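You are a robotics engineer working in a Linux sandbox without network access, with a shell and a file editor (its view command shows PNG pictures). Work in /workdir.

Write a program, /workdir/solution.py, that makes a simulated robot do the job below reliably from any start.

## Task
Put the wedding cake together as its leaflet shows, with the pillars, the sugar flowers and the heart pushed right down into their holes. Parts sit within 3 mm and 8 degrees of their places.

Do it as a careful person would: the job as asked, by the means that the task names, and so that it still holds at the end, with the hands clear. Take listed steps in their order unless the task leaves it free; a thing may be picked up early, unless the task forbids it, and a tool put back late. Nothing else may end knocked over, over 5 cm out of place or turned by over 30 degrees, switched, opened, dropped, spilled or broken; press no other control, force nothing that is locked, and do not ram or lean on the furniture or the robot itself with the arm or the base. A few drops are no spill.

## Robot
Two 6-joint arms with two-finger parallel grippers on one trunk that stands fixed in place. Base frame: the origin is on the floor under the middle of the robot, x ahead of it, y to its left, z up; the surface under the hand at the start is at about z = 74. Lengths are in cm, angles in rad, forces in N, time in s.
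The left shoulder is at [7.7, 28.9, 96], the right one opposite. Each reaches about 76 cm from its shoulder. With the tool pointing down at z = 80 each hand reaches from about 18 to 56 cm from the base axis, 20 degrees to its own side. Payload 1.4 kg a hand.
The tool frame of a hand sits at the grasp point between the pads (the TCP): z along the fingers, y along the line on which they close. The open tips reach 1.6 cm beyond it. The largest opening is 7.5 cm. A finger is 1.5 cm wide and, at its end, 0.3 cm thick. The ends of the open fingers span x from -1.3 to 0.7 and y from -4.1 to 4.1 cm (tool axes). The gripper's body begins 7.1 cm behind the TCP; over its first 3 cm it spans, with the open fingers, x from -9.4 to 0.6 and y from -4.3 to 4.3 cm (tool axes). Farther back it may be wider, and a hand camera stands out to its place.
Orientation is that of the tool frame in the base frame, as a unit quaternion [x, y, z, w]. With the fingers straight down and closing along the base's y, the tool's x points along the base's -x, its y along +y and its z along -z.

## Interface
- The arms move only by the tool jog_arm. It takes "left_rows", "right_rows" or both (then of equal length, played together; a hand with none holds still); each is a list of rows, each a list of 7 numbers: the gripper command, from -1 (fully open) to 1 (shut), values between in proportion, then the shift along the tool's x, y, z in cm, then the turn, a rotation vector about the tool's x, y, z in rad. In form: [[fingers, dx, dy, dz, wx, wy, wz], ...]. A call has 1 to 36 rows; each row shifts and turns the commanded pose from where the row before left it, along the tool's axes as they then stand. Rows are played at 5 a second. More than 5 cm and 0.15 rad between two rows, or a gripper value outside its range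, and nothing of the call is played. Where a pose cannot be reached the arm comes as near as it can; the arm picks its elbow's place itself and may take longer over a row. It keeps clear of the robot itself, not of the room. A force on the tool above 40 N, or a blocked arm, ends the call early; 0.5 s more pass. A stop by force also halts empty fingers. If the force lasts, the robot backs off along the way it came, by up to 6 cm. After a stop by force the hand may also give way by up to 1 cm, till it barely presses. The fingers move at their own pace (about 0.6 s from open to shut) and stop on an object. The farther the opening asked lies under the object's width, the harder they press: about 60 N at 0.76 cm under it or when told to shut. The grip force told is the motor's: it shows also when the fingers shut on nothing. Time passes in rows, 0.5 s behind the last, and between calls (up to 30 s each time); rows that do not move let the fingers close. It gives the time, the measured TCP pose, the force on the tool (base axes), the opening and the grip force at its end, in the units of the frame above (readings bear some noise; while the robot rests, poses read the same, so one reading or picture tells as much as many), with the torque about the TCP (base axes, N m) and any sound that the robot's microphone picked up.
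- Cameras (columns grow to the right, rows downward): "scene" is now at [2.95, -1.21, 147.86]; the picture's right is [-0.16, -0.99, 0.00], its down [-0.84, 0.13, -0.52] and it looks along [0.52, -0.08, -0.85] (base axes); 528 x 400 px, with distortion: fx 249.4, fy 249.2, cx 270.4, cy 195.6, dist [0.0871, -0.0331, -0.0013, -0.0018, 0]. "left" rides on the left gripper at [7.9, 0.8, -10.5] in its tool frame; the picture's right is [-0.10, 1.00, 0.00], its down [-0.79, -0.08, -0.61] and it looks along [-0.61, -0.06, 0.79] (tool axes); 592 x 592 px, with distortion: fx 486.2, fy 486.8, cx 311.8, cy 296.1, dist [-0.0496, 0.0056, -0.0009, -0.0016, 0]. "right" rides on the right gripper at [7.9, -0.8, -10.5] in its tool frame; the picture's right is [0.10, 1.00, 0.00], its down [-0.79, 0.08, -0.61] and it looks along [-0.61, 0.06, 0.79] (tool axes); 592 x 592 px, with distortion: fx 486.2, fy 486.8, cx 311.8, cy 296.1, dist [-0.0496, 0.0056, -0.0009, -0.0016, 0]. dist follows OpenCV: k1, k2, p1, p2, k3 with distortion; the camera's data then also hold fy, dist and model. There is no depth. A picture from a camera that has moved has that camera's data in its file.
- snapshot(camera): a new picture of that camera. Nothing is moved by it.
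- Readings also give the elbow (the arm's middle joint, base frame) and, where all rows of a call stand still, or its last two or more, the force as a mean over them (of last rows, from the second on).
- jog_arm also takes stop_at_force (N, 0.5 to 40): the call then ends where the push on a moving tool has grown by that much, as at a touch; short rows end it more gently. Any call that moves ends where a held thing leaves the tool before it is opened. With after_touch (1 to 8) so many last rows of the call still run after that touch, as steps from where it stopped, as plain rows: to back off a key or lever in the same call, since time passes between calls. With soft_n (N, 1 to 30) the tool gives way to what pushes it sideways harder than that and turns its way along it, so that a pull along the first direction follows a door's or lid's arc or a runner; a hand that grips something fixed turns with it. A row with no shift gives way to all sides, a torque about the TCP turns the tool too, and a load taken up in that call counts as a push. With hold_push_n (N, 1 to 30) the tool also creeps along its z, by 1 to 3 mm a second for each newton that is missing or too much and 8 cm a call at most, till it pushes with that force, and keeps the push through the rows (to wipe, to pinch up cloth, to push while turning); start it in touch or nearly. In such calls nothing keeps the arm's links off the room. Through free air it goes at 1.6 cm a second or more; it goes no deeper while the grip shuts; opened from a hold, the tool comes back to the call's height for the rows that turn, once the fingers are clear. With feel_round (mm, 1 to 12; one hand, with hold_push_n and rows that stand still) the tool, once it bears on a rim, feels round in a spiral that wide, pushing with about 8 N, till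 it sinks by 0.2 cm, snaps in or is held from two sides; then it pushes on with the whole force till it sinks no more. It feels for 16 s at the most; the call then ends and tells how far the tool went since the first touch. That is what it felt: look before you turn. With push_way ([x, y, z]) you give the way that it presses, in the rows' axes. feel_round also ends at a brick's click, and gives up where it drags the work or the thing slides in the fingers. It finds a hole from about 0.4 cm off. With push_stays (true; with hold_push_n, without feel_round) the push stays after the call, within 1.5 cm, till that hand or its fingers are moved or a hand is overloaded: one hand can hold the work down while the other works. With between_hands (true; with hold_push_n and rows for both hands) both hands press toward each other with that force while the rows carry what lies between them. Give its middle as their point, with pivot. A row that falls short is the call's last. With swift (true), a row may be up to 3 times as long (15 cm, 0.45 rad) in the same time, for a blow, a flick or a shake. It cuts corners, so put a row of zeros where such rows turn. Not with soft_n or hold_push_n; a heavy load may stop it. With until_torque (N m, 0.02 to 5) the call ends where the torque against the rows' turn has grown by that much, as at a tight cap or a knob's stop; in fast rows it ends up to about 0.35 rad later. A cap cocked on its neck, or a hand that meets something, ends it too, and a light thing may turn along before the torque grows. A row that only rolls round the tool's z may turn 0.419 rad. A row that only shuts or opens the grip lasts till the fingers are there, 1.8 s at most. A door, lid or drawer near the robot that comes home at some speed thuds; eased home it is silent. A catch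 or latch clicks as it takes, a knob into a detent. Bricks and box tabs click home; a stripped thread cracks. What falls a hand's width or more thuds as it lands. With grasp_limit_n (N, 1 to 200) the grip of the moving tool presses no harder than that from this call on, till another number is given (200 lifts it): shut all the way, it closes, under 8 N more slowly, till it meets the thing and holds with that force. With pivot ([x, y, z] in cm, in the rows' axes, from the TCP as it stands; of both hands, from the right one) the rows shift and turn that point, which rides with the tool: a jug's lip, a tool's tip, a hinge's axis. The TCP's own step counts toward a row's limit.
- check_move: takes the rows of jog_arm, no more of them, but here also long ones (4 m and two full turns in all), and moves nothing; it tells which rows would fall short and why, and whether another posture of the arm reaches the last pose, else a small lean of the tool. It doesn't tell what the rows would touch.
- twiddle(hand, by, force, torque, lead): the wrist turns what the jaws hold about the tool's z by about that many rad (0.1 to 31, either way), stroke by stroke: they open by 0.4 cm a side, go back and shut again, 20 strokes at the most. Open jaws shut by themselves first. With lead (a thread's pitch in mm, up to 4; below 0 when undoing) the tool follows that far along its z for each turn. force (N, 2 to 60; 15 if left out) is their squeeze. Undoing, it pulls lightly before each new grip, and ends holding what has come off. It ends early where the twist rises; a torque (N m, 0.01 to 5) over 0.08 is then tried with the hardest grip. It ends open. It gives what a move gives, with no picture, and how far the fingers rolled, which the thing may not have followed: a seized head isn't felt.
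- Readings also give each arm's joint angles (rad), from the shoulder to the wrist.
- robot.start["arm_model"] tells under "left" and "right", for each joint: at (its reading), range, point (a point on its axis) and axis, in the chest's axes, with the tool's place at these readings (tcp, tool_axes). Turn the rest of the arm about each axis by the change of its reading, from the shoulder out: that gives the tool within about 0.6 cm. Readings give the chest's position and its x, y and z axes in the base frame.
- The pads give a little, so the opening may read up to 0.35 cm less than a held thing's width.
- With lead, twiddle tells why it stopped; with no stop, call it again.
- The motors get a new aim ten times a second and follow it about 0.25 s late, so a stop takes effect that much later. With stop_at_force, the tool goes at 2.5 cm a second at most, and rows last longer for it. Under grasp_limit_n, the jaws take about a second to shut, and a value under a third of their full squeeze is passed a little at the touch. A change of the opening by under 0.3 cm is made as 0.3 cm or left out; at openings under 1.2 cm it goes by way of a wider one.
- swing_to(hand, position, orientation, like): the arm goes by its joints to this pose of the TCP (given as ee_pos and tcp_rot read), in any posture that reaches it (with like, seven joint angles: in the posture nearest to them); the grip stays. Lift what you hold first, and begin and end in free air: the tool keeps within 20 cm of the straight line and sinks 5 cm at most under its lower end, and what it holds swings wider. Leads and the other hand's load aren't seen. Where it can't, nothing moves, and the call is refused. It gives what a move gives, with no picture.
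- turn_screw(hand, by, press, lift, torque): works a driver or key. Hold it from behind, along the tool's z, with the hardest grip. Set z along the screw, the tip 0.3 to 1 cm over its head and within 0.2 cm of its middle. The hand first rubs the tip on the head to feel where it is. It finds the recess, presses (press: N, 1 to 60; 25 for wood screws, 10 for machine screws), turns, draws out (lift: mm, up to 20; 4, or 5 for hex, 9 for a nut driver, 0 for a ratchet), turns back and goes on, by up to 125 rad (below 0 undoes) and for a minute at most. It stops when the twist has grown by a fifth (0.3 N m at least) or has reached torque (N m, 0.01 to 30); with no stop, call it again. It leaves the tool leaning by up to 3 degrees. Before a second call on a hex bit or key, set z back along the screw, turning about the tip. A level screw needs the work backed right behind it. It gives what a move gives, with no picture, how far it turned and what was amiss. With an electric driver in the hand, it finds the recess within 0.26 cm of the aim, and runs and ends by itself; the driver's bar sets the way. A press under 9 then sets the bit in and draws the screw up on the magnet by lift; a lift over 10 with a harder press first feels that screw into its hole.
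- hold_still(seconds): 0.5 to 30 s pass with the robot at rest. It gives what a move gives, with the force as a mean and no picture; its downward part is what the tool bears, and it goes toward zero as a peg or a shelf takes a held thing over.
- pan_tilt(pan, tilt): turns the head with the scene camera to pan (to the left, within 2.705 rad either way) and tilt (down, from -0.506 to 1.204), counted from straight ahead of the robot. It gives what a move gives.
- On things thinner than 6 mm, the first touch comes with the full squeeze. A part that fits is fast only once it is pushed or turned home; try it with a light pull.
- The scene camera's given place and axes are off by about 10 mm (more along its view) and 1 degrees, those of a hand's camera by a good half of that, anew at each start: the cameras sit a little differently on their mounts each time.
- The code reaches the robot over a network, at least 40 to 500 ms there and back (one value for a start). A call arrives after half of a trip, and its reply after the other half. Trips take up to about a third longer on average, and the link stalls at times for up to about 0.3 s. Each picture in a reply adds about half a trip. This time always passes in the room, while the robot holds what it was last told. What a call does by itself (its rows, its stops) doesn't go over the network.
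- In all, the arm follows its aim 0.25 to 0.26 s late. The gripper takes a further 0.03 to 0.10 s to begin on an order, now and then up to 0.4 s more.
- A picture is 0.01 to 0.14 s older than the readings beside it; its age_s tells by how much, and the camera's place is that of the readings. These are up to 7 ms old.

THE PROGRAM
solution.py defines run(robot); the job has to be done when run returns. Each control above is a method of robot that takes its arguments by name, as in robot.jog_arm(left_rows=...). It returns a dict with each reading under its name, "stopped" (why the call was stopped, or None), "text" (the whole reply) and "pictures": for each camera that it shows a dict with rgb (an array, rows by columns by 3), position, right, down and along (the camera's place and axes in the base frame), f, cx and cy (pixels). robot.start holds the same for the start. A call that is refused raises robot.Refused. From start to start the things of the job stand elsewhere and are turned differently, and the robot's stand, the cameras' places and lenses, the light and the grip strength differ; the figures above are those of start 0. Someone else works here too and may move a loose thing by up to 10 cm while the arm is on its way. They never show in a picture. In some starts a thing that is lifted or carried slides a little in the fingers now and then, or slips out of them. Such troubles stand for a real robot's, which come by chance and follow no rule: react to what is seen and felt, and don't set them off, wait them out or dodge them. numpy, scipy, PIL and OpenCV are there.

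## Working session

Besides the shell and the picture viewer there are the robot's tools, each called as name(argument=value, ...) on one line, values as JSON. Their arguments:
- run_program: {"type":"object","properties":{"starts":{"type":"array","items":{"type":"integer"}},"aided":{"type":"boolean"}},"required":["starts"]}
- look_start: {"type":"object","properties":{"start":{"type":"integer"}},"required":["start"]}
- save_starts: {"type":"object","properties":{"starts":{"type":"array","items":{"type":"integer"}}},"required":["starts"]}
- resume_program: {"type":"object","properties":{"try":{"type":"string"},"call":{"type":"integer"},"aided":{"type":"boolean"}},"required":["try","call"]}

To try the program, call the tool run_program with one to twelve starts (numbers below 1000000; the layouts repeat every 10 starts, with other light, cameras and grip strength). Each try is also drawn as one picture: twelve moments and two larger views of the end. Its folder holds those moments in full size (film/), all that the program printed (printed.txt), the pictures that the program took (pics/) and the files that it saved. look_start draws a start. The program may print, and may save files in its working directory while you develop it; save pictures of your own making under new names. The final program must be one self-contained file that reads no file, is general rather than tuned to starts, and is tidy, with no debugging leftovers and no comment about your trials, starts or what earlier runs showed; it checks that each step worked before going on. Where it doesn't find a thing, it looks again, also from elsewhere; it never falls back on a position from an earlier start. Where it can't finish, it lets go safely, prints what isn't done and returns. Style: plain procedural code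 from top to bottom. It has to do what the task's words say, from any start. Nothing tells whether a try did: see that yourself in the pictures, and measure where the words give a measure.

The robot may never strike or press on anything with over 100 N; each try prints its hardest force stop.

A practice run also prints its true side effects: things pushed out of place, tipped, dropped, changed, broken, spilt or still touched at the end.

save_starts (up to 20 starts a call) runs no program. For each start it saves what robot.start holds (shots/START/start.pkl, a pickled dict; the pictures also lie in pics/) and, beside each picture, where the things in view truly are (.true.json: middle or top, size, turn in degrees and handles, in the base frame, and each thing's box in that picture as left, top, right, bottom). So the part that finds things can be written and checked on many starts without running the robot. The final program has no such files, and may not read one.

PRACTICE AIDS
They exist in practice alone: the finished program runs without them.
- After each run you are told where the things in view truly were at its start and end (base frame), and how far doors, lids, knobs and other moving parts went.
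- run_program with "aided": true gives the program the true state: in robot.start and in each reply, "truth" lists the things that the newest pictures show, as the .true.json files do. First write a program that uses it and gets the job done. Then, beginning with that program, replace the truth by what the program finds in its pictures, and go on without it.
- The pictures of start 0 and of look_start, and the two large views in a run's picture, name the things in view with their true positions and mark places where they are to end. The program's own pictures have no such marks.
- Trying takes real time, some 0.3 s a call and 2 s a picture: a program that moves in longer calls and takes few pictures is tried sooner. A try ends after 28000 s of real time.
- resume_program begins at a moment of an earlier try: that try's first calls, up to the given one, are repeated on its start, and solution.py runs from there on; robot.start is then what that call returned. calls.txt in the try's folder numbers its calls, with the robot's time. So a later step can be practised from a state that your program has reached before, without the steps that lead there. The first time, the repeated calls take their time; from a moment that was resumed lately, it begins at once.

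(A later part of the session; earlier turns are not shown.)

run_program(starts=[50,51,52,53,54,55,56,57,58,59], aided=true)

```text
start 50: the program ran to its end; ended at 1028 s after 530 calls; force stops 0; side effects: cake top is still touched; picture: runs/056_start50/film.png
truly, at the start (base frame, cm): bottom cake tier middle [53.3, -3.4, 78.1], turned -90.0 degrees; middle cake tier middle [59.9, 18.2, 78.7], turned -178.0 degrees; top cake tier middle [45.4, 23.3, 76.6], turned -170.0 degrees; cake pillar middle [42.8, 34.1, 80.7], turned -94.0 degrees; pillar collar middle [38.7, 12.3, 74.8], turned 71.0 degrees; cake pillar middle [48.8, 33.7, 80.7], turned -94.0 degrees; pillar collar middle [37.6, 23.2, 74.8], turned 8.0 degrees; cake pillar middle [54.8, 33.3, 80.7], turned -94.0 degrees; pillar collar middle [32.5, 21.8, 74.8], turned -141.0 degrees; sugar rose middle [46.5, -48.7, 76.1], turned 143.0 degrees; sugar rose middle [57.9, -33.7, 76.1], turned 170.0 degrees; sugar rose middle [38.6, -54.9, 76.2], turned -23.0 degrees; sugar rose middle [35.1, 2.2, 76.2], turned -28.0 degrees; sugar rose middle [55.8, -38.5, 75.0], turned -112.0 degrees; sugar rose middle [47.3, -56.7, 76.2], turned -161.0 degrees; sugar rosebud middle [33.5, -33.8, 76.0], turned 93.0 degrees
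truly, at the end (base frame, cm): bottom cake tier middle [53.3, -3.4, 78.1], turned -90.0 degrees; middle cake tier middle [53.3, -3.3, 91.5], turned 149.0 degrees; top cake tier middle [53.3, -3.3, 100.5], turned -155.0 degrees; pillar collar middle [38.3, 11.7, 74.8], turned 71.0 degrees; cake pillar middle [51.0, 0.6, 81.4], turned -130.0 degrees; pillar collar middle [37.6, 23.2, 74.8], turned 8.0 degrees; pillar collar middle [32.5, 21.8, 74.8], turned -141.0 degrees; sugar rose middle [46.5, -48.7, 76.1], turned 143.0 degrees; sugar rose middle [38.6, -54.9, 76.2], turned -23.0 degrees; sugar rose middle [35.1, 2.2, 76.2], turned -28.0 degrees; sugar rose middle [47.3, -56.7, 76.2], turned -161.0 degrees; sugar rosebud middle [33.5, -33.8, 76.0], turned 93.0 degrees; sugar rosebud middle [31.5, -41.9, 76.1], turned -101.0 degrees; sugar rosebud middle [37.5, -11.6, 76.1], turned 77.0 degrees; large sugar rose middle [55.4, -21.1, 75.8], turned -121.0 degrees; heart topper middle [49.5, -35.1, 78.4], turned -90.0 degrees
CRASH

start 51: the program ran to its end; ended at 1537 s after 887 calls; force stops 0; side effects: none; picture: runs/056_start51/film.png
truly, at the start (base frame, cm): bottom cake tier middle [45.5, 5.0, 78.1], turned -90.0 degrees; middle cake tier middle [47.9, 28.4, 78.7], turned -82.0 degrees; top cake tier middle [41.3, 53.0, 76.6], turned 126.0 degrees; cake pillar middle [39.5, 41.5, 80.7], turned -90.0 degrees; pillar collar middle [26.9, 19.5, 74.8], turned -71.0 degrees; cake pillar middle [45.5, 41.5, 80.7], turned -90.0 degrees; pillar collar middle [28.1, 29.5, 74.8], turned -43.0 degrees; cake pillar middle [51.5, 41.5, 80.7], turned -90.0 degrees; pillar collar middle [50.3, 52.8, 74.8], turned 134.0 degrees; sugar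 rose middle [28.6, 6.7, 76.2], turned -82.0 degrees; sugar rose middle [32.1, -9.5, 75.0], turned 161.0 degrees; sugar rose middle [31.2, -41.6, 76.2], turned 49.0 degrees; sugar rose middle [51.6, -28.2, 76.0], turned -44.0 degrees; sugar rose middle [34.6, -37.6, 76.2], turned 50.0 degrees; sugar rose middle [49.6, -25.5, 76.1], turned 111.0 degrees; sugar rosebud middle [27.8, -14.9, 76.1], turned 177.0 degrees
truly, at the end (base frame, cm): bottom cake tier middle [45.5, 5.0, 78.1], turned -90.0 degrees; middle cake tier middle [45.6, 5.0, 91.5], turned -90.0 degrees; top cake tier middle [45.6, 5.0, 95.9], turned 136.0 degrees; pillar collar middle [26.9, 19.5, 74.8], turned -71.0 degrees; pillar collar middle [28.1, 29.5, 74.8], turned -43.0 degrees; pillar collar middle [50.3, 52.8, 74.8], turned 134.0 degrees; sugar rose middle [28.6, 6.7, 76.2], turned -82.0 degrees; sugar rose middle [32.1, -9.5, 75.0], turned 161.0 degrees; sugar rose middle [31.2, -41.6, 76.2], turned 49.0 degrees; sugar rose middle [51.6, -28.2, 76.0], turned -44.0 degrees; sugar rose middle [34.6, -37.6, 76.2], turned 50.0 degrees; sugar rose middle [49.6, -25.5, 76.1], turned 111.0 degrees; sugar rosebud middle [27.8, -14.9, 76.1], turned 177.0 degrees; sugar rosebud middle [27.8, -4.6, 76.0], turned 6.0 degrees; sugar rosebud middle [25.3, -29.0, 76.0], turned -11.0 degrees; large sugar rose middle [51.4, -35.8, 76.6], turned -118.0 degrees

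start 52: the program ran to its end; ended at 604 s after 341 calls; force stops 0; side effects: none; picture: runs/056_start52/film.png
truly, at the start (base frame, cm): bottom cake tier middle [45.5, -5.0, 78.1], turned -90.0 degrees; middle cake tier middle [54.3, 17.5, 78.7], turned -75.0 degrees; top cake tier middle [39.0, 44.4, 76.6], turned -39.0 degrees; cake pillar middle [44.7, 33.6, 80.7], turned -94.0 degrees; pillar collar middle [28.5, 3.5, 74.8], turned -63.0 degrees; cake pillar middle [50.7, 33.1, 80.7], turned -94.0 degrees; pillar collar middle [27.7, -13.3, 74.8], turned -153.0 degrees; cake pillar middle [56.7, 32.7, 80.7], turned -94.0 degrees; pillar collar middle [37.6, 23.7, 74.8], turned -106.0 degrees; sugar rose middle [28.5, -42.4, 76.2], turned -42.0 degrees; sugar rose middle [51.3, -49.3, 76.2], turned 26.0 degrees; sugar rose middle [29.4, -50.6, 76.1], turned -25.0 degrees; sugar rose middle [26.7, -19.2, 76.2], turned -113.0 degrees; sugar rose middle [43.6, -55.1, 75.3], turned -152.0 degrees; sugar rose middle [43.8, -49.7, 76.2], turned 21.0 degrees; sugar rosebud middle [27.0, -37.7, 76.0], turned 91.0 degrees
truly, at the end (base frame, cm): bottom cake tier middle [45.5, -5.0, 78.1], turned -90.0 degrees; middle cake tier middle [45.5, -5.0, 91.5], turned -90.0 degrees; top cake tier middle [45.5, -5.0, 95.9], turned -113.0 degrees; pillar collar middle [28.5, 3.5, 74.8], turned -63.0 degrees; pillar collar middle [27.7, -13.3, 74.8], turned -153.0 degrees; pillar collar middle [37.6, 23.7, 74.8], turned -106.0 degrees; sugar rose middle [28.5, -42.4, 76.2], turned -42.0 degrees; sugar rose middle [51.3, -49.3, 76.2], turned 26.0 degrees; sugar rose middle [29.4, -50.6, 76.1], turned -25.0 degrees; sugar rose middle [26.7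, -19.2, 76.2], turned -113.0 degrees; sugar rose middle [43.6, -55.1, 75.3], turned -152.0 degrees; sugar rose middle [43.8, -49.7, 76.2], turned 21.0 degrees; sugar rosebud middle [27.0, -37.7, 76.0], turned 91.0 degrees; sugar rosebud middle [49.7, -30.9, 76.0], turned -165.0 degrees; sugar rosebud middle [27.1, -30.2, 76.0], turned -90.0 degrees; large sugar rose middle [49.4, -22.4, 76.6], turned 134.0 degrees

start 53: the program ran to its end; ended at 1674 s after 831 calls; force stops 0; side effects: none; picture: runs/056_start53/film.png
truly, at the start (base frame, cm): bottom cake tier middle [45.5, -5.0, 78.1], turned -90.0 degrees; middle cake tier middle [50.0, 17.9, 78.7], turned -71.0 degrees; top cake tier middle [31.9, 24.1, 76.6], turned -147.0 degrees; cake pillar middle [37.3, 36.9, 80.7], turned -97.0 degrees; pillar collar middle [62.3, 21.3, 74.8], turned -114.0 degrees; cake pillar middle [43.2, 36.2, 80.7], turned -97.0 degrees; pillar collar middle [32.2, 10.3, 74.8], turned 9.0 degrees; cake pillar middle [49.2, 35.6, 80.7], turned -97.0 degrees; pillar collar middle [29.9, 35.9, 74.8], turned 8.0 degrees; sugar rose middle [49.6, -43.0, 76.2], turned 149.0 degrees; sugar rose middle [50.2, -24.1, 76.2], turned -104.0 degrees; sugar rose middle [28.6, -50.0, 75.0], turned -96.0 degrees; sugar rose middle [27.5, 4.6, 76.2], turned -7.0 degrees; sugar rose middle [32.9, -42.2, 76.1], turned 58.0 degrees; sugar rose middle [43.8, -28.0, 77.0], turned -90.0 degrees; sugar rosebud middle [28.7, -4.0, 76.1], turned -23.0 degrees
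truly, at the end (base frame, cm): bottom cake tier middle [45.5, -5.0, 78.1], turned -90.0 degrees; middle cake tier middle [45.6, -5.0, 91.5], turned -90.0 degrees; top cake tier middle [48.1, -2.1, 96.0], turned 150.0 degrees; pillar collar middle [62.3, 21.3, 74.8], turned -114.0 degrees; pillar collar middle [32.2, 10.3, 74.8], turned 9.0 degrees; pillar collar middle [29.9, 35.9, 74.8], turned 8.0 degrees; sugar rose middle [49.6, -43.0, 76.2], turned 149.0 degrees; sugar rose middle [50.2, -24.1, 76.2], turned -104.0 degrees; sugar rose middle [28.6, -50.0, 75.0], turned -96.0 degrees; sugar rose middle [27.5, 4.6, 76.2], turned -7.0 degrees; sugar rose middle [32.9, -42.2, 76.1], turned 58.0 degrees; sugar rose middle [43.8, -28.0, 77.0], turned -90.0 degrees; sugar rosebud middle [28.7, -4.0, 76.1], turned -23.0 degrees; sugar rosebud middle [41.6, -50.2, 76.0], turned -54.0 degrees; sugar rosebud middle [38.3, -28.0, 76.8], turned -52.0 degrees; large sugar rose middle [27.0, -46.7, 75.8], turned -26.0 degrees

start 54: the program ran to its end; ended at 1281 s after 681 calls; force stops 0; side effects: none; picture: runs/056_start54/film.png
truly, at the start (base frame, cm): bottom cake tier middle [57.5, 0.8, 78.1], turned -92.0 degrees; middle cake tier middle [58.5, 23.3, 78.7], turned 86.0 degrees; top cake tier middle [39.7, 8.3, 76.6], turned 87.0 degrees; cake pillar middle [53.8, 39.8, 80.7], turned -81.0 degrees; pillar collar middle [43.5, 27.7, 74.8], turned 80.0 degrees; cake pillar middle [59.7, 40.8, 80.7], turned -81.0 degrees; pillar collar middle [43.4, 17.0, 74.8], turned -31.0 degrees; pillar collar middle [40.6, 46.2, 74.8], turned -97.0 degrees; sugar rose middle [38.5, -9.4, 76.2], turned -4.0 degrees; sugar rose middle [41.3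, -44.7, 76.1], turned 131.0 degrees; sugar rose middle [59.5, -37.9, 76.2], turned 172.0 degrees; sugar rose middle [61.9, -32.2, 76.3], turned 133.0 degrees; sugar rose middle [49.7, -47.4, 76.2], turned 116.0 degrees; sugar rose middle [36.4, -24.4, 75.3], turned 99.0 degrees; sugar rosebud middle [37.7, -30.8, 76.0], turned 24.0 degrees; sugar rosebud middle [37.0, -15.1, 76.0], turned 82.0 degrees
truly, at the end (base frame, cm): bottom cake tier middle [57.5, 0.8, 78.1], turned -92.0 degrees; middle cake tier middle [57.6, 0.9, 91.5], turned 28.0 degrees; top cake tier middle [61.5, 3.6, 96.0], turned 144.0 degrees; cake pillar middle [62.1, 0.6, 81.4], turned -129.0 degrees; pillar collar middle [43.5, 27.7, 74.8], turned 80.0 degrees; pillar collar middle [43.4, 17.0, 74.8], turned -31.0 degrees; cake pillar middle [55.0, -3.1, 81.4], turned -126.0 degrees; pillar collar middle [40.6, 46.2, 74.8], turned -97.0 degrees; sugar rose middle [38.5, -9.4, 76.2], turned -4.0 degrees; sugar rose middle [59.5, -37.9, 76.2], turned 172.0 degrees; sugar rose middle [61.9, -32.2, 76.3], turned 133.0 degrees; sugar rose middle [36.4, -24.4, 75.3], turned 99.0 degrees; sugar rosebud middle [37.7, -30.8, 76.0], turned 24.0 degrees; sugar rosebud middle [37.0, -15.1, 76.0], turned 82.0 degrees; sugar rosebud middle [37.8, -26.4, 75.1], turned 94.0 degrees; large sugar rose middle [37.6, -41.2, 75.8], turned 2.0 degrees

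start 55: the program ran to its end; ended at 495 s after 244 calls; force stops 0; side effects: none; picture: runs/056_start55/film.png
truly, at the start (base frame, cm): bottom cake tier middle [40.5, -5.0, 78.1], turned -90.0 degrees; middle cake tier middle [58.8, 17.4, 78.7], turned -6.0 degrees; top cake tier middle [30.5, 12.9, 76.6], turned 71.0 degrees; cake pillar middle [27.2, 23.9, 80.7], turned -90.0 degrees; pillar collar middle [22.7, 8.2, 74.8], turned -106.0 degrees; cake pillar middle [33.2, 23.9, 80.7], turned -90.0 degrees; pillar collar middle [30.2, 44.8, 74.8], turned 12.0 degrees; cake pillar middle [39.2, 23.8, 80.7], turned -90.0 degrees; pillar collar middle [46.1, 39.4, 74.8], turned -31.0 degrees; sugar rose middle [23.5, -22.2, 76.2], turned 71.0 degrees; sugar rose middle [21.0, -45.2, 76.2], turned 115.0 degrees; sugar rose middle [25.1, -36.7, 77.0], turned 132.0 degrees; sugar rose middle [39.1, -57.3, 75.3], turned 33.0 degrees; sugar rose middle [34.0, -35.1, 77.0], turned 150.0 degrees; sugar rose middle [44.7, -37.7, 76.2], turned -124.0 degrees; sugar rosebud middle [31.9, -13.7, 75.4], turned 132.0 degrees
truly, at the end (base frame, cm): bottom cake tier middle [40.5, -5.0, 78.1], turned -90.0 degrees; middle cake tier middle [40.6, -4.9, 91.5], turned -90.0 degrees; top cake tier middle [40.6, -4.9, 95.9], turned 48.0 degrees; cake pillar middle [45.2, -5.0, 81.4], turned -124.0 degrees; pillar collar middle [22.7, 8.2, 74.8], turned -106.0 degrees; cake pillar middle [38.3, -1.0, 81.4], turned -123.0 degrees; pillar collar middle [30.2, 44.8, 74.8], turned 12.0 degrees; pillar collar middle [46.1, 39.4, 74.8], turned -31.0 degrees; sugar rose middle [23.5, -22.2, 76.2], turned 71.0 degrees; sugar rose middle [21.0, -45.2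, 76.2], turned 115.0 degrees; sugar rose middle [25.1, -36.7, 77.0], turned 132.0 degrees; sugar rose middle [39.1, -57.3, 75.3], turned 33.0 degrees; sugar rose middle [34.0, -35.1, 77.0], turned 150.0 degrees; sugar rose middle [44.7, -37.7, 76.2], turned -124.0 degrees; sugar rosebud middle [32.0, -13.6, 75.4], turned 131.0 degrees; sugar rosebud middle [26.7, -48.7, 76.0], turned -30.0 degrees

start 56: the program ran to its end; ended at 389 s after 214 calls; force stops 0; side effects: none; picture: runs/056_start56/film.png
truly, at the start (base frame, cm): bottom cake tier middle [49.3, 6.1, 78.1], turned -90.0 degrees; middle cake tier middle [63.0, 28.4, 78.7], turned -179.0 degrees; top cake tier middle [49.8, 24.4, 76.6], turned 62.0 degrees; cake pillar middle [36.1, 37.4, 80.7], turned -88.0 degrees; pillar collar middle [31.5, 29.7, 74.8], turned -158.0 degrees; cake pillar middle [42.1, 37.7, 80.7], turned -88.0 degrees; pillar collar middle [37.5, 24.1, 74.8], turned 128.0 degrees; cake pillar middle [48.1, 37.9, 80.7], turned -88.0 degrees; pillar collar middle [30.2, 13.3, 74.8], turned -157.0 degrees; sugar rose middle [32.3, 6.9, 76.2], turned 127.0 degrees; sugar rose middle [48.2, -36.0, 75.3], turned -177.0 degrees; sugar rose middle [27.6, -26.1, 76.2], turned 63.0 degrees; sugar rose middle [45.5, -10.3, 76.2], turned -50.0 degrees; sugar rose middle [28.0, -14.4, 76.2], turned -105.0 degrees; sugar rose middle [49.7, -29.3, 75.0], turned -101.0 degrees; sugar rosebud middle [31.4, -0.1, 76.1], turned 132.0 degrees
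truly, at the end (base frame, cm): bottom cake tier middle [49.3, 6.1, 78.1], turned -90.0 degrees; middle cake tier middle [49.3, 6.1, 91.5], turned 150.0 degrees; top cake tier middle [49.4, 6.1, 95.9], turned 41.0 degrees; pillar collar middle [31.5, 29.7, 74.8], turned -158.0 degrees; pillar collar middle [37.5, 24.1, 74.8], turned 128.0 degrees; pillar collar middle [30.2, 13.3, 74.8], turned -157.0 degrees; sugar rose middle [32.3, 6.9, 76.2], turned 127.0 degrees; sugar rose middle [48.2, -36.0, 75.3], turned -177.0 degrees; sugar rose middle [27.6, -26.1, 76.2], turned 63.0 degrees; sugar rose middle [45.5, -10.3, 76.2], turned -50.0 degrees; sugar rose middle [28.0, -14.4, 76.2], turned -105.0 degrees; sugar rose middle [49.7, -29.3, 75.0], turned -101.0 degrees; sugar rosebud middle [31.4, -0.1, 76.1], turned 132.0 degrees; sugar rosebud middle [41.5, -41.6, 76.0], turned -66.0 degrees; sugar rosebud middle [46.9, -42.4, 76.0], turned -18.0 degrees; large sugar rose middle [27.9, -8.4, 75.4], turned -140.0 degrees

start 57: the program ran to its end; ended at 697 s after 334 calls; force stops 0; side effects: cake mid broken; cake mid is still touched; picture: runs/056_start57/film.png
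truly, at the start (base frame, cm): bottom cake tier middle [50.5, -10.0, 78.1], turned -90.0 degrees; middle cake tier middle [62.8, 11.8, 78.7], turned -82.0 degrees; top cake tier middle [40.9, 16.7, 76.6], turned 132.0 degrees; cake pillar middle [55.4, 30.8, 80.7], turned -107.0 degrees; pillar collar middle [34.4, -11.3, 74.8], turned -151.0 degrees; pillar collar middle [47.0, 27.5, 74.8], turned -179.0 degrees; pillar collar middle [31.9, 18.3, 74.8], turned -123.0 degrees; sugar rose middle [54.5, -51.9, 76.2], turned -64.0 degrees; sugar rose middle [50.3, -25.3, 75.3], turned 56.0 degrees; sugar rose middle [32.5, -40.5, 76.2], turned 63.0 degrees; sugar rose middle [55.0, -25.1, 76.2], turned -8.0 degrees; sugar rose middle [30.7, -47.3, 76.2], turned -67.0 degrees; sugar rose middle [54.8, -37.5, 76.2], turned 79.0 degrees; sugar rosebud middle [35.4, -52.5, 76.1], turned 131.0 degrees; sugar rosebud middle [47.0, -58.1, 76.0], turned 108.0 degrees; sugar rosebud middle [33.0, -23.2, 76.0], turned 155.0 degrees
truly, at the end (base frame, cm): bottom cake tier middle [50.5, -10.0, 78.1], turned -90.0 degrees; middle cake tier middle [49.3, -10.8, 94.3], turned -175.0 degrees; top cake tier middle [40.9, 16.7, 76.6], turned 132.0 degrees; cake pillar middle [48.2, -6.0, 81.4], turned 133.0 degrees; pillar collar middle [34.4, -11.3, 74.8], turned -151.0 degrees; cake pillar middle [55.1, -9.9, 81.4], turned 174.0 degrees; pillar collar middle [47.0, 27.5, 74.8], turned -179.0 degrees; cake pillar middle [48.2, -13.9, 81.4], turned -86.0 degrees; pillar collar middle [31.9, 18.3, 74.8], turned -123.0 degrees; sugar rose middle [54.5, -51.9, 76.2], turned -64.0 degrees; sugar rose middle [50.3, -25.3, 75.3], turned 56.0 degrees; sugar rose middle [32.5, -40.5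, 76.2], turned 63.0 degrees; sugar rose middle [30.7, -47.3, 76.2], turned -67.0 degrees; sugar rose middle [54.8, -37.5, 76.2], turned 79.0 degrees; sugar rosebud middle [35.4, -52.5, 76.1], turned 131.0 degrees; sugar rosebud middle [47.0, -58.1, 76.0], turned 108.0 degrees
solution.py:1503: RuntimeWarning: invalid value encountered in arccos
  angles = np.arctan2(eye[1], eye[0]) + np.arccos(radius / norm(eye[:2])) * np.linspace(-1, 1, 41)
CRASH

start 58: the program ran to its end; ended at 2426 s after 1277 calls; force stops 0; side effects: cake top on the floor; picture: runs/056_start58/film.png
truly, at the start (base frame, cm): bottom cake tier middle [45.5, 0.0, 78.1], turned -90.0 degrees; middle cake tier middle [60.3, 20.8, 78.7], turned 1.0 degrees; top cake tier middle [36.4, 37.5, 76.6], turned -75.0 degrees; cake pillar middle [48.1, 41.0, 80.7], turned -106.0 degrees; pillar collar middle [29.3, 13.7, 74.8], turned -113.0 degrees; pillar collar middle [38.2, 27.0, 74.8], turned 25.0 degrees; cake pillar middle [59.6, 37.7, 80.7], turned -106.0 degrees; pillar collar middle [28.3, 29.6, 74.8], turned -126.0 degrees; sugar rose middle [39.1, -19.7, 77.0], turned 34.0 degrees; sugar rose middle [50.6, -19.4, 76.2], turned 98.0 degrees; sugar rose middle [26.8, -36.4, 76.2], turned 91.0 degrees; sugar rose middle [32.6, -46.6, 76.2], turned -152.0 degrees; sugar rose middle [39.4, -44.8, 76.2], turned 169.0 degrees; sugar rose middle [28.3, -31.0, 76.2], turned -180.0 degrees; sugar rosebud middle [49.8, -35.4, 76.0], turned -69.0 degrees; sugar rosebud middle [29.9, -13.5, 76.0], turned 121.0 degrees
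truly, at the end (base frame, cm): bottom cake tier middle [45.5, 0.0, 78.1], turned -90.0 degrees; middle cake tier middle [45.5, 0.0, 91.5], turned 30.0 degrees; pillar collar middle [31.5, 9.0, 74.8], turned -83.0 degrees; pillar collar middle [38.2, 27.0, 74.8], turned 25.0 degrees; pillar collar middle [28.3, 29.6, 74.8], turned -126.0 degrees; sugar rose middle [39.0, -19.7, 77.0], turned 34.0 degrees; sugar rose middle [51.1, -10.8, 75.4], turned -172.0 degrees; sugar rose middle [26.8, -36.4, 76.2], turned 91.0 degrees; sugar rose middle [32.6, -46.6, 76.2], turned -152.0 degrees; sugar rose middle [39.4, -44.8, 76.2], turned 169.0 degrees; sugar rose middle [28.3, -31.0, 76.2], turned -180.0 degrees; sugar rosebud middle [49.8, -35.4, 76.0], turned -69.0 degrees; sugar rosebud middle [29.9, -13.5, 76.0], turned 121.0 degrees; sugar rosebud middle [45.0, -43.2, 76.0], turned 175.0 degrees; large sugar rose middle [30.6, 5.2, 75.8], turned -60.0 degrees; heart topper middle [44.5, -30.1, 78.4], turned -90.0 degrees

start 59: the program ran to its end; ended at 1656 s after 904 calls; force stops 0; side effects: cake top on the floor; picture: runs/056_start59/film.png
truly, at the start (base frame, cm): bottom cake tier middle [45.5, 0.0, 78.1], turned -90.0 degrees; middle cake tier middle [48.5, 21.1, 78.7], turned 86.0 degrees; top cake tier middle [46.5, 46.3, 76.6], turned -103.0 degrees; cake pillar middle [40.9, 37.2, 80.7], turned -96.0 degrees; pillar collar middle [28.3, 43.3, 74.8], turned 23.0 degrees; cake pillar middle [46.8, 36.6, 80.7], turned -96.0 degrees; pillar collar middle [29.3, 17.8, 74.8], turned -54.0 degrees; cake pillar middle [52.8, 36.0, 80.7], turned -96.0 degrees; pillar collar middle [35.6, 16.6, 74.8], turned -68.0 degrees;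 sugar rose middle [27.6, -10.5, 76.2], turned -29.0 degrees; sugar rose middle [25.3, -28.1, 76.2], turned -44.0 degrees; sugar rose middle [50.9, -31.7, 75.3], turned 120.0 degrees; sugar rose middle [43.0, -15.3, 76.2], turned -2.0 degrees; sugar rose middle [32.1, -44.8, 76.2], turned 162.0 degrees; sugar rosebud middle [27.7, -1.8, 76.1], turned 39.0 degrees; sugar rosebud middle [31.8, -41.6, 76.0], turned 177.0 degrees
truly, at the end (base frame, cm): bottom cake tier middle [45.5, 0.0, 78.1], turned -90.0 degrees; middle cake tier middle [45.6, -0.1, 91.5], turned 30.0 degrees; pillar collar middle [28.3, 43.3, 74.8], turned 23.0 degrees; pillar collar middle [29.3, 17.8, 74.8], turned -54.0 degrees; pillar collar middle [35.6, 16.6, 74.8], turned -68.0 degrees; sugar rose middle [27.6, -10.5, 76.2], turned -29.0 degrees; sugar rose middle [25.3, -28.1, 76.2], turned -44.0 degrees; sugar rose middle [50.9, -31.7, 75.3], turned 120.0 degrees; sugar rose middle [43.0, -15.3, 76.2], turned -2.0 degrees; sugar rose middle [32.1, -44.8, 76.2], turned 162.0 degrees; sugar rose middle [50.2, -23.6, 76.2], turned 1.0 degrees; sugar rosebud middle [27.7, -1.8, 76.1], turned 39.0 degrees; sugar rosebud middle [31.8, -41.6, 76.0], turned 177.0 degrees; sugar rosebud middle [45.2, -41.0, 75.1], turned 20.0 degrees; large sugar rose middle [40.1, -49.6, 76.6], turned 117.0 degrees; heart topper middle [44.5, -30.1, 78.4], turned -90.0 degrees
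```

```bash
cd /workdir; dev/sm 056; for d in runs/056*; do echo $d; grep -h "pinch [0-9]\|OFFSET\|  sunk\|  seen\|CRASH\|Error" $d/log.txt | cut -c1-150 | head -12; done
```

```text
056_start50  14:ig-------PN!FiFiFiFiFiFig-!CRASH | last 14 call 196 t 379.40 cpu 17.15
056_start51  14:ig-------PNFiFiFiFiFiFiFiFiFiFiF=FAIL | last 14 call 186 t 336.30 cpu 16.48
056_start52  14:ig-----+ 15: | last 15 call 340 t 598.80 cpu 36.95
056_start53  1:ig--+ 14:ig-------PNFiFiFiFiFiFiFiFiFiFiF=FAIL | last 14 call 264 t 496.30 cpu 33.65
056_start54  14:ig-------PNFiFiFiFiFiFiFiFiFiFiF=FAIL | last 14 call 195 t 379.20 cpu 16.97
056_start55  1:iig+ 14:ig-+ 15: | last 15 call 242 t 483.40 cpu 31.11
056_start56  15: | last 15 call 212 t 380.50 cpu 16.75
056_start57  1:iig+ 3:Fiig+ 13:igig--CRASH | last 13 call 195 t 407.70 cpu 24.41
056_start58  14:ig+!BgPFii!giig-------PN!FiFiFiFiFiFiFiFiFiFiF=FAIL | last 14 call 177 t 328.80 cpu 14.24
056_start59  14:ig-------PN!FiFiFiFiFiFiFiFiFiFiF=FAIL | last 14 call 216 t 391.70 cpu 22.47
runs/056_start50
  pinch 0.99/16.1 0.96/6.7 0.96/7.3 0.96/7.1 0.96/7.2
   sunk [-.10 .17 -.82] [-.60 -.30 -5.10] 0.96 (T [.80 1.00 .45] tilt 9 yaw 150.00)
  OFFSET [-.37 -.14 .00] give [1.00 1.07 1.06 1.26 1.20 1.00]
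  sunk [.33 .18 -.15] [.20 .30 1.00] (T [.10 .30 -.10] tilt 2 yaw 158.00)
  seen [.26 .07 -.03] [.03 -.00 1.00] (T [.20 .30 -.10] tilt 2 yaw 157.00)
  OFFSET [-.00 -.00 .00] give [1.00 1.14 .93 1.55 1.19 1.00]
  sunk [.90 .44 -.14] [-.50 -.60 -1.50] (T [.70 .50 -.20] tilt 14 yaw 156.00)
  seen [.90 .44 -.14] [.03 .05 1.00] (T [.70 .50 -.20] tilt 14 yaw 156.00)
  OFFSET [-.00 -.00 .00] give [1.00 1.21 .90 1.70 1.18 1.00]
  sunk [.60 .28 -.03] [-2.90 -1.70 -.80] (T [.50 .30 -.10] tilt 7 yaw 156.00)
  seen [.49 -.01 -.16] [.11 .05 .99] (T [.50 .30 -.10] tilt 7 yaw 156.00)
  OFFSET [-.00 -.00 .00] give [1.00 1.23 .90 1.60 1.18 1.00]
runs/056_start51
  pinch 0.98/7.0 0.96/5.7 0.96/5.2 0.96/5.1 0.96/5.7
   sunk [-.14 .04 -.72] [-2.30 .00 -6.10] 0.97 (T [.60 1.00 .75] tilt 10 yaw -90.00)
  OFFSET [.25 .31 .00] give [1.00 1.16 1.12 1.10 1.37 1.01]
  sunk [.68 .06 -.50] [.00 -.20 -1.00] (T [.70 .00 -.10] tilt 5 yaw 68.00)
  seen [.67 .26 -.15] [.07 -.03 1.00] (T [.70 .00 -.10] tilt 5 yaw 68.00)
  OFFSET [.00 .00 .00] give [1.00 1.24 .99 1.36 1.38 1.00]
  sunk [.62 -.34 -.08] [-3.80 2.00 -2.00] (T [.40 -.20 -.10] tilt 5 yaw 68.00)
  seen [.34 .03 .05] [.06 -.02 1.00] (T [.40 -.20 .00] tilt 5 yaw 68.00)
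  OFFSET [.00 .00 .00] give [1.00 1.30 .90 1.76 1.39 1.00]
  sunk [.68 -.59 -.25] [-.80 -.10 1.10] (T [.60 -.60 -.10] tilt 3 yaw 68.00)
  seen [.68 -.59 -.25] [-.04 .02 1.00] (T [.60 -.60 -.10] tilt 3 yaw 68.00)
  OFFSET [.00 .00 .00] give [1.00 1.41 .90 2.00 1.37 1.00]
runs/056_start52
  pinch 1.06/3.7 1.05/4.4 1.03/3.8 1.00/4.3 1.00/4.4
  pinch 1.02/6.3 1.00/4.8 0.99/4.4 0.99/4.3 0.99/4.7
  pinch 0.97/7.1 0.96/6.4 0.96/6.7 0.96/6.5 0.96/6.1
   sunk [-.12 .24 -.83] [-1.60 .10 -4.80] 0.96 (T [.70 1.00 .45] tilt 9 yaw -91.00)
  OFFSET [.02 -.40 .00] give [1.00 .92 1.56 .90 1.19 .94]
  sunk [.47 -.69 -.26] [-.30 .40 .70] (T [.30 -.60 -.10] tilt 4 yaw -107.00)
  seen [.27 -.64 .07] [.03 -.02 1.00] (T [.40 -.60 -.10] tilt 4 yaw -107.00)
  OFFSET [.00 -.00 .00] give [1.00 .91 1.81 1.01 1.19 .94]
  sunk [.42 -.36 -.13] [-3.50 2.30 .00] (T [.40 -.30 -.10] tilt 9 yaw -107.00)
  seen [.04 -.16 .11] [.10 -.08 .99] (T [.40 -.30 -.10] tilt 9 yaw -107.00)
  OFFSET [.00 -.00 .00] give [1.00 .92 1.93 .90 1.19 .94]
  sunk [.49 -.54 -.13] [-2.30 2.20 -1.50] (T [.40 -.40 -.10] tilt 11 yaw -109.00)
runs/056_start53
  pinch 1.00/7.5 0.97/6.2 0.97/6.0 0.97/6.5 0.97/6.0
   sunk [-.03 .11 -.71] [-1.70 2.00 -6.00] 0.97 (T [.80 1.00 .55] tilt 10 yaw -90.00)
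  OFFSET [-.36 -.17 .00] give [1.00 1.08 .90 1.40 1.20 1.00]
  sunk [.22 .17 -.23] [-4.90 -2.70 -2.40] (T [.20 .20 -.10] tilt 3 yaw 172.00)
  seen [.22 .00 .06] [.04 .02 1.00] (T [.20 .20 .00] tilt 3 yaw 172.00)
  OFFSET [-.00 -.00 .00] give [1.00 1.13 .95 1.55 1.20 1.00]
  sunk [.68 .36 -.28] [.50 -.70 1.60] (T [.60 .50 -.20] tilt 14 yaw 171.00)
  seen [.15 -.08 .08] [.18 .13 .98] (T [.70 .50 -.20] tilt 14 yaw 171.00)
  OFFSET [-.00 -.00 .00] give [1.00 1.28 .91 1.69 1.20 1.00]
  sunk [1.02 .62 -.29] [-1.40 -.80 -.70] (T [1.00 .60 -.20] tilt 21 yaw 169.00)
  seen [.15 .51 .16] [.24 .16 .96] (T [1.00 .60 -.20] tilt 21 yaw 169.00)
  OFFSET [-.00 -.00 .00] give [1.00 1.22 .92 1.48 1.20 1.00]
runs/056_start54
  pinch 1.15/13.2 0.97/7.4 0.97/7.4 0.97/6.9 0.97/6.8
   sunk [-.11 .07 -.77] [.90 -.60 -4.00] 0.97 (T [.60 1.00 .55] tilt 9 yaw 30.00)
  OFFSET [-.08 -.39 .00] give [1.00 .98 1.25 .90 1.21 1.00]
  sunk [.48 -.01 -.06] [3.10 1.90 2.30] (T [.50 .10 .00] tilt 2 yaw 65.00)
  seen [.38 -.09 .11] [.02 .01 1.00] (T [.50 .10 .00] tilt 2 yaw 65.00)
  OFFSET [-.00 -.00 .00] give [1.00 .90 1.47 1.12 1.20 1.00]
  sunk [.52 .24 -.08] [-2.80 -1.50 -.40] (T [.40 .30 -.10] tilt 6 yaw 65.00)
  seen [.31 .03 .05] [.07 .04 1.00] (T [.40 .30 -.10] tilt 6 yaw 65.00)
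  OFFSET [-.00 -.00 .00] give [1.00 .90 1.54 .98 1.20 1.00]
  sunk [.66 .17 -.07] [1.30 .70 1.20] (T [.70 .20 -.10] tilt 5 yaw 64.00)
  seen [.67 .07 .04] [.07 .04 1.00] (T [.70 .20 -.10] tilt 5 yaw 64.00)
  OFFSET [-.00 -.00 .00] give [1.00 .94 1.63 .91 1.20 1.01]
runs/056_start55
  pinch 0.95/43.7 0.95/8.2 0.95/7.8 0.95/7.3 0.95/8.0
   sunk [-.14 .07 -.64] [-2.20 .80 -5.60] 0.95 (T [-1.20 -.20 .65] tilt 8 yaw -90.00)
  OFFSET [-.38 .12 .00] give [1.00 1.09 1.02 .99 1.20 1.00]
  sunk [.09 .43 -.38] [-1.50 -1.80 .80] (T [.10 .40 -.20] tilt 2 yaw 48.00)
  seen [.21 .40 -.06] [.06 .00 1.00] (T [.10 .40 -.10] tilt 2 yaw 48.00)
  OFFSET [-.00 .00 .00] give [1.00 1.19 1.10 1.03 1.20 1.00]
  sunk [.07 .02 -.86] [-.10 -.70 .00] (T [.20 .20 -.90] tilt 4 yaw 48.00)
  seen [.07 .02 -.86] [.02 .04 1.00] (T [.20 .20 -.90] tilt 3 yaw 48.00)
runs/056_start56
  pinch 0.97/6.0 0.97/6.8 0.97/7.1 0.97/6.9 0.97/6.6
   sunk [-.08 .09 -.73] [-2.10 1.00 -5.60] 0.97 (T [.80 1.00 .55] tilt 9 yaw 151.00)
  OFFSET [-.22 .33 .00] give [1.00 .95 1.46 .90 1.26 .98]
  sunk [-.10 .17 -.61] [.20 .70 .00] (T [.00 .00 -.60] tilt 1 yaw 41.00)
  seen [-.01 .02 -.49] [.01 .01 1.00] (T [.00 .00 -.60] tilt 1 yaw 41.00)
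runs/056_start57
  pinch 1.15/5.2 0.94/40.9 0.73/29.4
  pinch 0.94/5.9 0.73/28.5
  pinch 0.80/45.6
  pinch 0.77/27.2
  pinch 0.84/47.7
  pinch 0.73/29.5
  pinch 0.73/49.3
  pinch 0.88/4.9 0.66/28.8
  pinch 0.91/18.7 0.66/41.2
  pinch 0.66/29.9
  pinch 0.80/9.2 0.73/5.8 0.73/4.8 0.63/7.7 0.63/8.7
CRASH ~~~~~~~~~~~~~~~~~~~~~~~~~~^^^^^^^^^^^^^^^^^^^^
runs/056_start58
  pinch 1.15/5.4 0.97/16.3 0.94/7.4 0.95/7.3 0.95/7.1
   sunk [-.16 .08 -.66] [1.70 -.70 -4.30] 0.94 (T [.80 .90 .55] tilt 9 yaw 35.00)
  OFFSET [.26 -.31 .00] give [1.00 1.09 1.27 1.05 1.32 .94]
  sunk [.67 -.49 -.42] [1.50 -1.30 -.20] (T [.50 -.50 -.10] tilt 12 yaw -137.00)
  seen [.67 -.49 -.42] [-.01 .00 1.00] (T [.50 -.50 -.10] tilt 12 yaw -137.00)
  OFFSET [.00 -.00 .00] give [1.00 1.11 1.07 1.28 1.20 1.00]
  OFFSET [.00 -.00 .00] give [1.00 .90 1.26 1.19 1.21 1.00]
  OFFSET [.00 -.00 .00] give [1.00 .90 1.40 1.03 1.21 1.00]
  OFFSET [.00 -.00 .00] give [1.00 .93 1.40 1.10 1.21 1.00]
  OFFSET [.00 -.00 .00] give [1.00 .91 1.50 .90 1.21 1.00]
  OFFSET [.00 -.00 .00] give [1.00 .96 1.42 1.01 1.21 1.00]
  OFFSET [.00 -.00 .00] give [1.00 .93 1.60 .91 1.20 1.00]
runs/056_start59
  pinch 1.15/4.5 0.98/3.0 0.98/5.3 0.98/5.6 0.98/6.0
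   sunk [-.01 .09 -.85] [2.00 -1.20 -3.60] 0.98 (T [.70 .80 .45] tilt 9 yaw 33.00)
  OFFSET [.39 .08 .00] give [1.00 1.40 1.22 1.42 1.34 .98]
  sunk [.94 -.35 -.61] [.90 -1.60 -.60] (T [.80 -.40 -.40] tilt 9 yaw -165.00)
  seen [1.05 -.13 -.36] [.11 -.09 .99] (T [.80 -.40 -.30] tilt 9 yaw -165.00)
  OFFSET [.00 .00 .00] give [1.00 1.36 1.52 1.30 1.34 .98]
  sunk [.55 -.39 -.03] [-.60 -.10 .90] (T [.50 -.30 -.10] tilt 8 yaw -167.00)
  seen [.16 -.13 .15] [.08 -.07 .99] (T [.50 -.30 -.10] tilt 8 yaw -167.00)
  OFFSET [.00 .00 .00] give [1.00 1.11 1.65 1.28 1.32 .98]
  sunk [.86 -.73 -.33] [1.30 .70 .10] (T [.80 -.80 -.30] tilt 15 yaw -167.00)
  seen [.54 -.21 .02] [.18 -.13 .98] (T [.80 -.80 -.30] tilt 15 yaw -167.00)
  OFFSET [.00 .00 .00] give [1.00 1.08 1.65 1.04 1.30 .98]
```

```bash
cd /workdir; cat dev/st; dev/st 056_start50 14 'watch' 46 | cut -c1-190
```

```text
#!/bin/bash
# st RUN STEP [exclude regex] [max lines]
awk -v n=$2 '/=== CHECKPOINT/{f=($3==n)} f' /workdir/runs/$1/log.txt | grep -Ev "${3:-^    sight|^    turn|^  watch|^FETCH|quality|holes}" | cut -c1-${W:-150} | head -${4:-40}
=== CHECKPOINT 14 call 196 t 379.40 cpu 17.15
FETCH top tier [53.12 -3.23 96.20] left:[-9.30 -9.10 -9.00 -9.20 1.90 1.70 1.60 1.50] right:[-9.30 -9.10 -9.00 2.00 1.90 1.80 1.60 1.50]
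  inspect right (top tier [45.06 23.66 74.07] [.00 .00 1.00] 0.00 0.84) was [45.26 23.70 76.57] (T [.16 -.18 -.07] tilt 0 yaw -170.00)
  plan 4.09 0 right t 398.10
  last look [.15 -.06 .04] 0.70 1.00
  last look [-.04 .02 -.01] 0.54 1.00
  at grip [.02 .08 .16] [-2.00 -2.40 -.30]
  lifted gap 4.62 3.70 lean 0.87 pinch [.06 -.00 1.04] (T [-.06 -.19 -.37] tilt 0 yaw -171.00)
  over (2.19 30.07) t 423.00
  OFFSET [-.37 -.14 .00] give [1.00 1.07 1.06 1.26 1.20 1.00]
    sight r [.08 -.14 -.01] 0.37 moved [.09 -.10 .07] tip [-.35 -.19 1.44] axis [.00 .01 1.00]
    sight l [-.04 -.30 .33] 0.42 moved [-.07 -.10 .13] tip [-.46 -.26 1.53] axis [-.01 -.01 1.00]
   aim 0 miss [-.03 -.09 .13] twist [-.01 .01 .00] doubt 0.03 (T [-.11 .08 -.13] tilt 1 yaw 158.00)
    sight r [.15 -.23 .01] 0.30 moved [.06 -.08 .01] tip [-.30 -.33 1.17] axis [-.01 .01 1.00]
    sight l [-.04 -.30 .33] 0.42 moved [-.01 -.03 .06] tip [-.32 -.35 1.20] axis [-.01 -.01 1.00]
   aim 1 miss [.09 -.19 .00] twist [-.01 .01 .00] doubt 0.03 (T [-.05 .06 -.09] tilt 1 yaw 158.00)
    sight r [.10 -.17 -.00] 0.41 moved [-.02 .02 .00] tip [-.42 -.17 1.19] axis [-.01 .00 1.00]
    sight l [-.04 -.30 .33] 0.39 moved [.02 -.01 .07] tip [-.41 -.17 1.21] axis [-.01 -.01 1.00]
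   aim 2 miss [-.00 -.01 .00] twist [-.01 .01 -.00] doubt 0.03 (T [-.06 .09 -.10] tilt 1 yaw 158.00)
  sunk [.33 .18 -.15] [.20 .30 1.00] (T [.10 .30 -.10] tilt 2 yaw 158.00)
    sight l [-.04 -.30 .33] 0.40 moved [-.07 -.12 .13] tip [.26 .07 -.03] axis [.03 -.00 1.00]
  seen [.26 .07 -.03] [.03 -.00 1.00] (T [.20 .30 -.10] tilt 2 yaw 157.00)
  TRY 0 [.26 .07 -.03] out 4.62 t 441.40
  OFFSET [-.00 -.00 .00] give [1.00 1.14 .93 1.55 1.19 1.00]
    sight r [.06 -.09 -.02] 0.42 moved [-.13 .17 -.06] tip [-.16 .19 1.64] axis [.02 .04 1.00]
    sight l [.00 -.14 .27] 0.40 moved [-.05 -.02 .13] tip [-.23 .16 1.69] axis [.02 .04 1.00]
   aim 0 miss [-.18 .19 .29] twist [.04 -.02 .00] doubt 0.05 (T [-.12 .05 -.09] tilt 3 yaw 157.00)
    sight r [.00 .01 -.00] 0.42 moved [-.07 .10 -.01] tip [-.11 .08 1.09] axis [.03 .05 1.00]
    sight l [.00 -.14 .27] 0.38 moved [-.00 -.02 .06] tip [-.11 .07 1.11] axis [.03 .05 1.00]
   aim 1 miss [-.08 .09 .00] twist [.05 -.03 .00] doubt 0.04 (T [-.06 .01 -.11] tilt 3 yaw 157.00)
    sight r [.02 -.00 .00] 0.42 moved [.00 -.03 -.05] tip [-.02 -.04 1.10] axis [.03 .06 1.00]
    sight l [.00 -.14 .27] 0.41 moved [-.00 -.01 .05] tip [-.03 -.05 1.12] axis [.03 .05 1.00]
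   aim 2 miss [.00 -.03 .00] twist [.05 -.03 -.00] doubt 0.04 (T [-.04 .02 -.11] tilt 3 yaw 157.00)
  sunk [.90 .44 -.14] [-.50 -.60 -1.50] (T [.70 .50 -.20] tilt 14 yaw 156.00)
    sight l [.00 -.14 .27] -0.23 moved [-.62 -.05 .31] tip [.90 .44 -.14] axis [.03 .05 1.00]
  seen [.90 .44 -.14] [.03 .05 1.00] (T [.70 .50 -.20] tilt 14 yaw 156.00)
  TRY 1 [.90 .44 -.14] out 4.62 t 461.10
  OFFSET [-.00 -.00 .00] give [1.00 1.21 .90 1.70 1.18 1.00]
    sight r [.05 -.09 -.04] 0.43 moved [.01 -.04 -.07] tip [.06 -.01 1.68] axis [.13 .08 .99]
    sight l [-.00 -.27 .08] 0.40 moved [-.12 -.54 -.08] tip [-.62 -.43 1.88] axis [.18 .09 .98]
   aim 0 miss [-.57 -.25 .48] twist [.10 -.18 -.00] doubt 0.06 (T [-.05 .08 -.13] tilt 11 yaw 156.00)
    sight r [.14 -.18 -.03] 0.43 moved [.06 -.09 -.02] tip [.10 -.15 1.45] axis [-.01 .00 1.00]
    sight l [-.00 -.27 .08] 0.11 moved [-.01 .02 -.04] tip [.12 -.13 1.42] axis [.01 -.00 1.00]
   aim 1 miss [.15 .03 .02] twist [-.00 -.01 -.00] doubt 0.05 (T [-.05 .03 -.12] tilt 1 yaw 156.00)
    sight r [.02 -.03 -.01] 0.43 moved [-.10 .15 .04] tip [-.07 -.13 1.31] axis [.01 -.00 1.00]
    sight l [-.00 -.27 .08] 0.02 moved [-.01 .07 -.07] tip [-.07 -.13 1.31] axis [.01 -.00 1.00]
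```

```bash
cd /workdir; for d in runs/056* runs/052* runs/045*; do r=${d#runs/}; echo -n "${r: -2} "; dev/st $r 14 'zzz' 400 | grep -B1 "  sunk\|TRY" | grep -v "^--\|sight" | grep "aim\|sunk\|TRY" | sed 's/ twist.*(T/ (T/; s/yaw.*//; s/ t [0-9.]*$//; s/miss//; s/  */ /g' | head -3 | cut -c1-70 | tr '\n' '|' ; echo; done; dev/st 056_start52 14 zzz 400 | grep "TRY\|sunk" | cut -c1-100
```

```text
50  aim 2 [-.00 -.01 .00] (T [-.06 .09 -.10] tilt 1 | sunk [.33 .18 -.15] [.20 .30 1.00] (T [.10 .30 -.10] tilt 2 | TRY 0 [.26 .07 -.03] out 4.62|
51  aim 2 [-.06 .00 .00] (T [-.01 .10 -.09] tilt 2 | sunk [.68 .06 -.50] [.00 -.20 -1.00] (T [.70 .00 -.10] tilt 5 | TRY 0 [.67 .26 -.15] out 4.30|
52  aim 2 [.03 .01 .00] (T [-.05 -.02 -.18] tilt 1 | sunk [.47 -.69 -.26] [-.30 .40 .70] (T [.30 -.60 -.10] tilt 4 | TRY 0 [.27 -.64 .07] out 4.59|
53  aim 1 [-.05 -.01 .00] (T [.02 -.02 -.27] tilt 1 | sunk [.22 .17 -.23] [-4.90 -2.70 -2.40] (T [.20 .20 -.10] tilt 3 | TRY 0 [.22 .00 .06] out 4.47|
54  aim 2 [-.01 .03 .00] (T [.04 .12 -.13] tilt 0 | sunk [.48 -.01 -.06] [3.10 1.90 2.30] (T [.50 .10 .00] tilt 2 | TRY 0 [.38 -.09 .11] out 4.64|
55  aim 2 [-.01 -.03 .00] (T [-.05 .04 -.13] tilt 1 | sunk [.09 .43 -.38] [-1.50 -1.80 .80] (T [.10 .40 -.20] tilt 2 | TRY 0 [.21 .40 -.06] out 4.79|
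56  aim 1 [-.01 -.05 .00] (T [-.10 -.10 -.06] tilt 0 | sunk [-.10 .17 -.61] [.20 .70 .00] (T [.00 .00 -.60] tilt 1 | TRY 0 [-.01 .02 -.49] IN 4.79|
57 
58  aim 1 [-.03 .00 .00] (T [.06 -.06 -.08] tilt 1 | sunk [.67 -.49 -.42] [1.50 -1.30 -.20] (T [.50 -.50 -.10] tilt 12 | TRY 0 [.67 -.49 -.42] IN 4.57|
59  aim 2 [-.04 .02 .00] (T [-.04 .02 -.18] tilt 1 | sunk [.94 -.35 -.61] [.90 -1.60 -.60] (T [.80 -.40 -.40] tilt 9 | TRY 0 [1.05 -.13 -.36] out 4.46|
60  aim 4 [-.00 -.10 .00] (T [-.08 -.13 -.20] tilt 0 | sunk [.08 -.09 -.63] [-3.00 3.30 -3.10] (T [.10 -.20 -.70] tilt 3 | TRY 0 [.08 -.09 -.63] IN 4.72|
61  aim 2 [.02 .01 .00] (T [-.10 -.19 -.14] tilt 1 | sunk [-.00 -.00 -.08] [.20 -.10 -1.10] (T [.00 -.20 -.20] tilt 2 | TRY 0 [-.00 -.00 -.08] IN 4.75|
62  aim 2 [.06 -.05 .00] (T [-.01 -.03 -.15] tilt 1 | sunk [.14 -.10 .03] [-1.90 2.30 -.70] (T [.20 -.20 -.10] tilt 3 | TRY 0 [.14 -.10 .03] IN 4.55|
63  aim 2 [.02 .02 .00] (T [.09 .76 -.09] tilt 1 | sunk [.06 .11 .12] [-2.00 -1.40 -1.00] (T [.20 .80 .10] tilt 0 | TRY 0 [.06 .11 .12] IN 4.82|
64 
65  aim 1 [-.02 -.04 .00] (T [.06 -.06 -.23] tilt 1 | sunk [.05 .15 .05] [-1.40 -1.40 1.10] (T [.20 .10 -.10] tilt 4 | TRY 0 [.05 .15 .05] IN 4.73|
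66  aim 1 [1.31 .91 .00] (T [-1.16 -.34 -1.18] tilt 5 | TRY 0 [1.29 .92 1.19] out 3.90|
67  aim 2 [.01 .00 .00] (T [-.14 .13 -.20] tilt 1 | sunk [-.04 -.02 -.01] [-1.30 -.40 -.60] (T [-.04 .08 -.20] tilt 1 | TRY 0 [-.04 -.02 -.01] IN 4.74|
68  aim 2 [.01 -.05 .00] (T [.02 .13 -.12] tilt 2 | sunk [.06 -.08 -.02] [-2.30 2.00 -2.50] (T [.10 .00 -.10] tilt 2 | TRY 0 [.06 -.08 -.02] IN 4.71|
69  aim 3 [.01 .03 .00] (T [.09 .05 -.19] tilt 2 | sunk [-.05 .26 .05] [.80 -1.10 1.60] (T [-.20 .20 .00] tilt 0 | TRY 0 [-.05 .26 .05] IN 4.76|
40 
41  aim 2 [-.01 -.02 .00] (T [-.10 -.17 -.20] tilt 2 | sunk [.25 -.15 -.00] [-1.50 1.20 -1.90] (T [.30 -.30 -.10] tilt 5 | TRY 0 [.25 -.15 -.00] IN 4.74|
42 
43 
44 
45 
46  aim 2 [-.01 .01 .00] (T [-.25 .51 -.08] tilt 1 | sunk [-.01 .03 .04] [.50 -1.00 -.70] (T [-.10 .40 .00] tilt 2 | TRY 0 [-.01 .03 .04] IN 4.49|
47 
48  aim 1 [-.04 .07 .00] (T [.76 .70 .00] tilt 3 | sunk [-.05 .04 -.39] [-4.20 1.90 -3.80] (T [.72 .47 -.50] tilt 2 | TRY 0 [-.05 .04 -.39] IN 4.49|
49 
  sunk [.47 -.69 -.26] [-.30 .40 .70] (T [.30 -.60 -.10] tilt 4 yaw -107.00)
  TRY 0 [.27 -.64 .07] out 4.59 t 419.20
  sunk [.42 -.36 -.13] [-3.50 2.30 .00] (T [.40 -.30 -.10] tilt 9 yaw -107.00)
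  TRY 1 [.04 -.16 .11] out 4.59 t 450.50
  sunk [.49 -.54 -.13] [-2.30 2.20 -1.50] (T [.40 -.40 -.10] tilt 11 yaw -109.00)
  TRY 2 [.42 -.11 .05] out 4.60 t 485.30
  sunk [.86 -.36 -.06] [-.40 1.20 -.80] (T [.50 -.40 .00] tilt 7 yaw -106.00)
  TRY 3 [.32 -.26 .18] out 4.72 t 511.40
  sunk [.57 -.52 -.15] [-1.20 1.40 -1.50] (T [.50 -.30 -.10] tilt 10 yaw -106.00)
  TRY 4 [.62 -.19 -.06] out 4.74 t 538.70
  sunk [.56 -.30 -.57] [-.30 -.40 -1.10] (T [.50 -.30 -.70] tilt 9 yaw -106.00)
  TRY 5 [.41 -.01 -.45] IN 4.99 t 583.40
```

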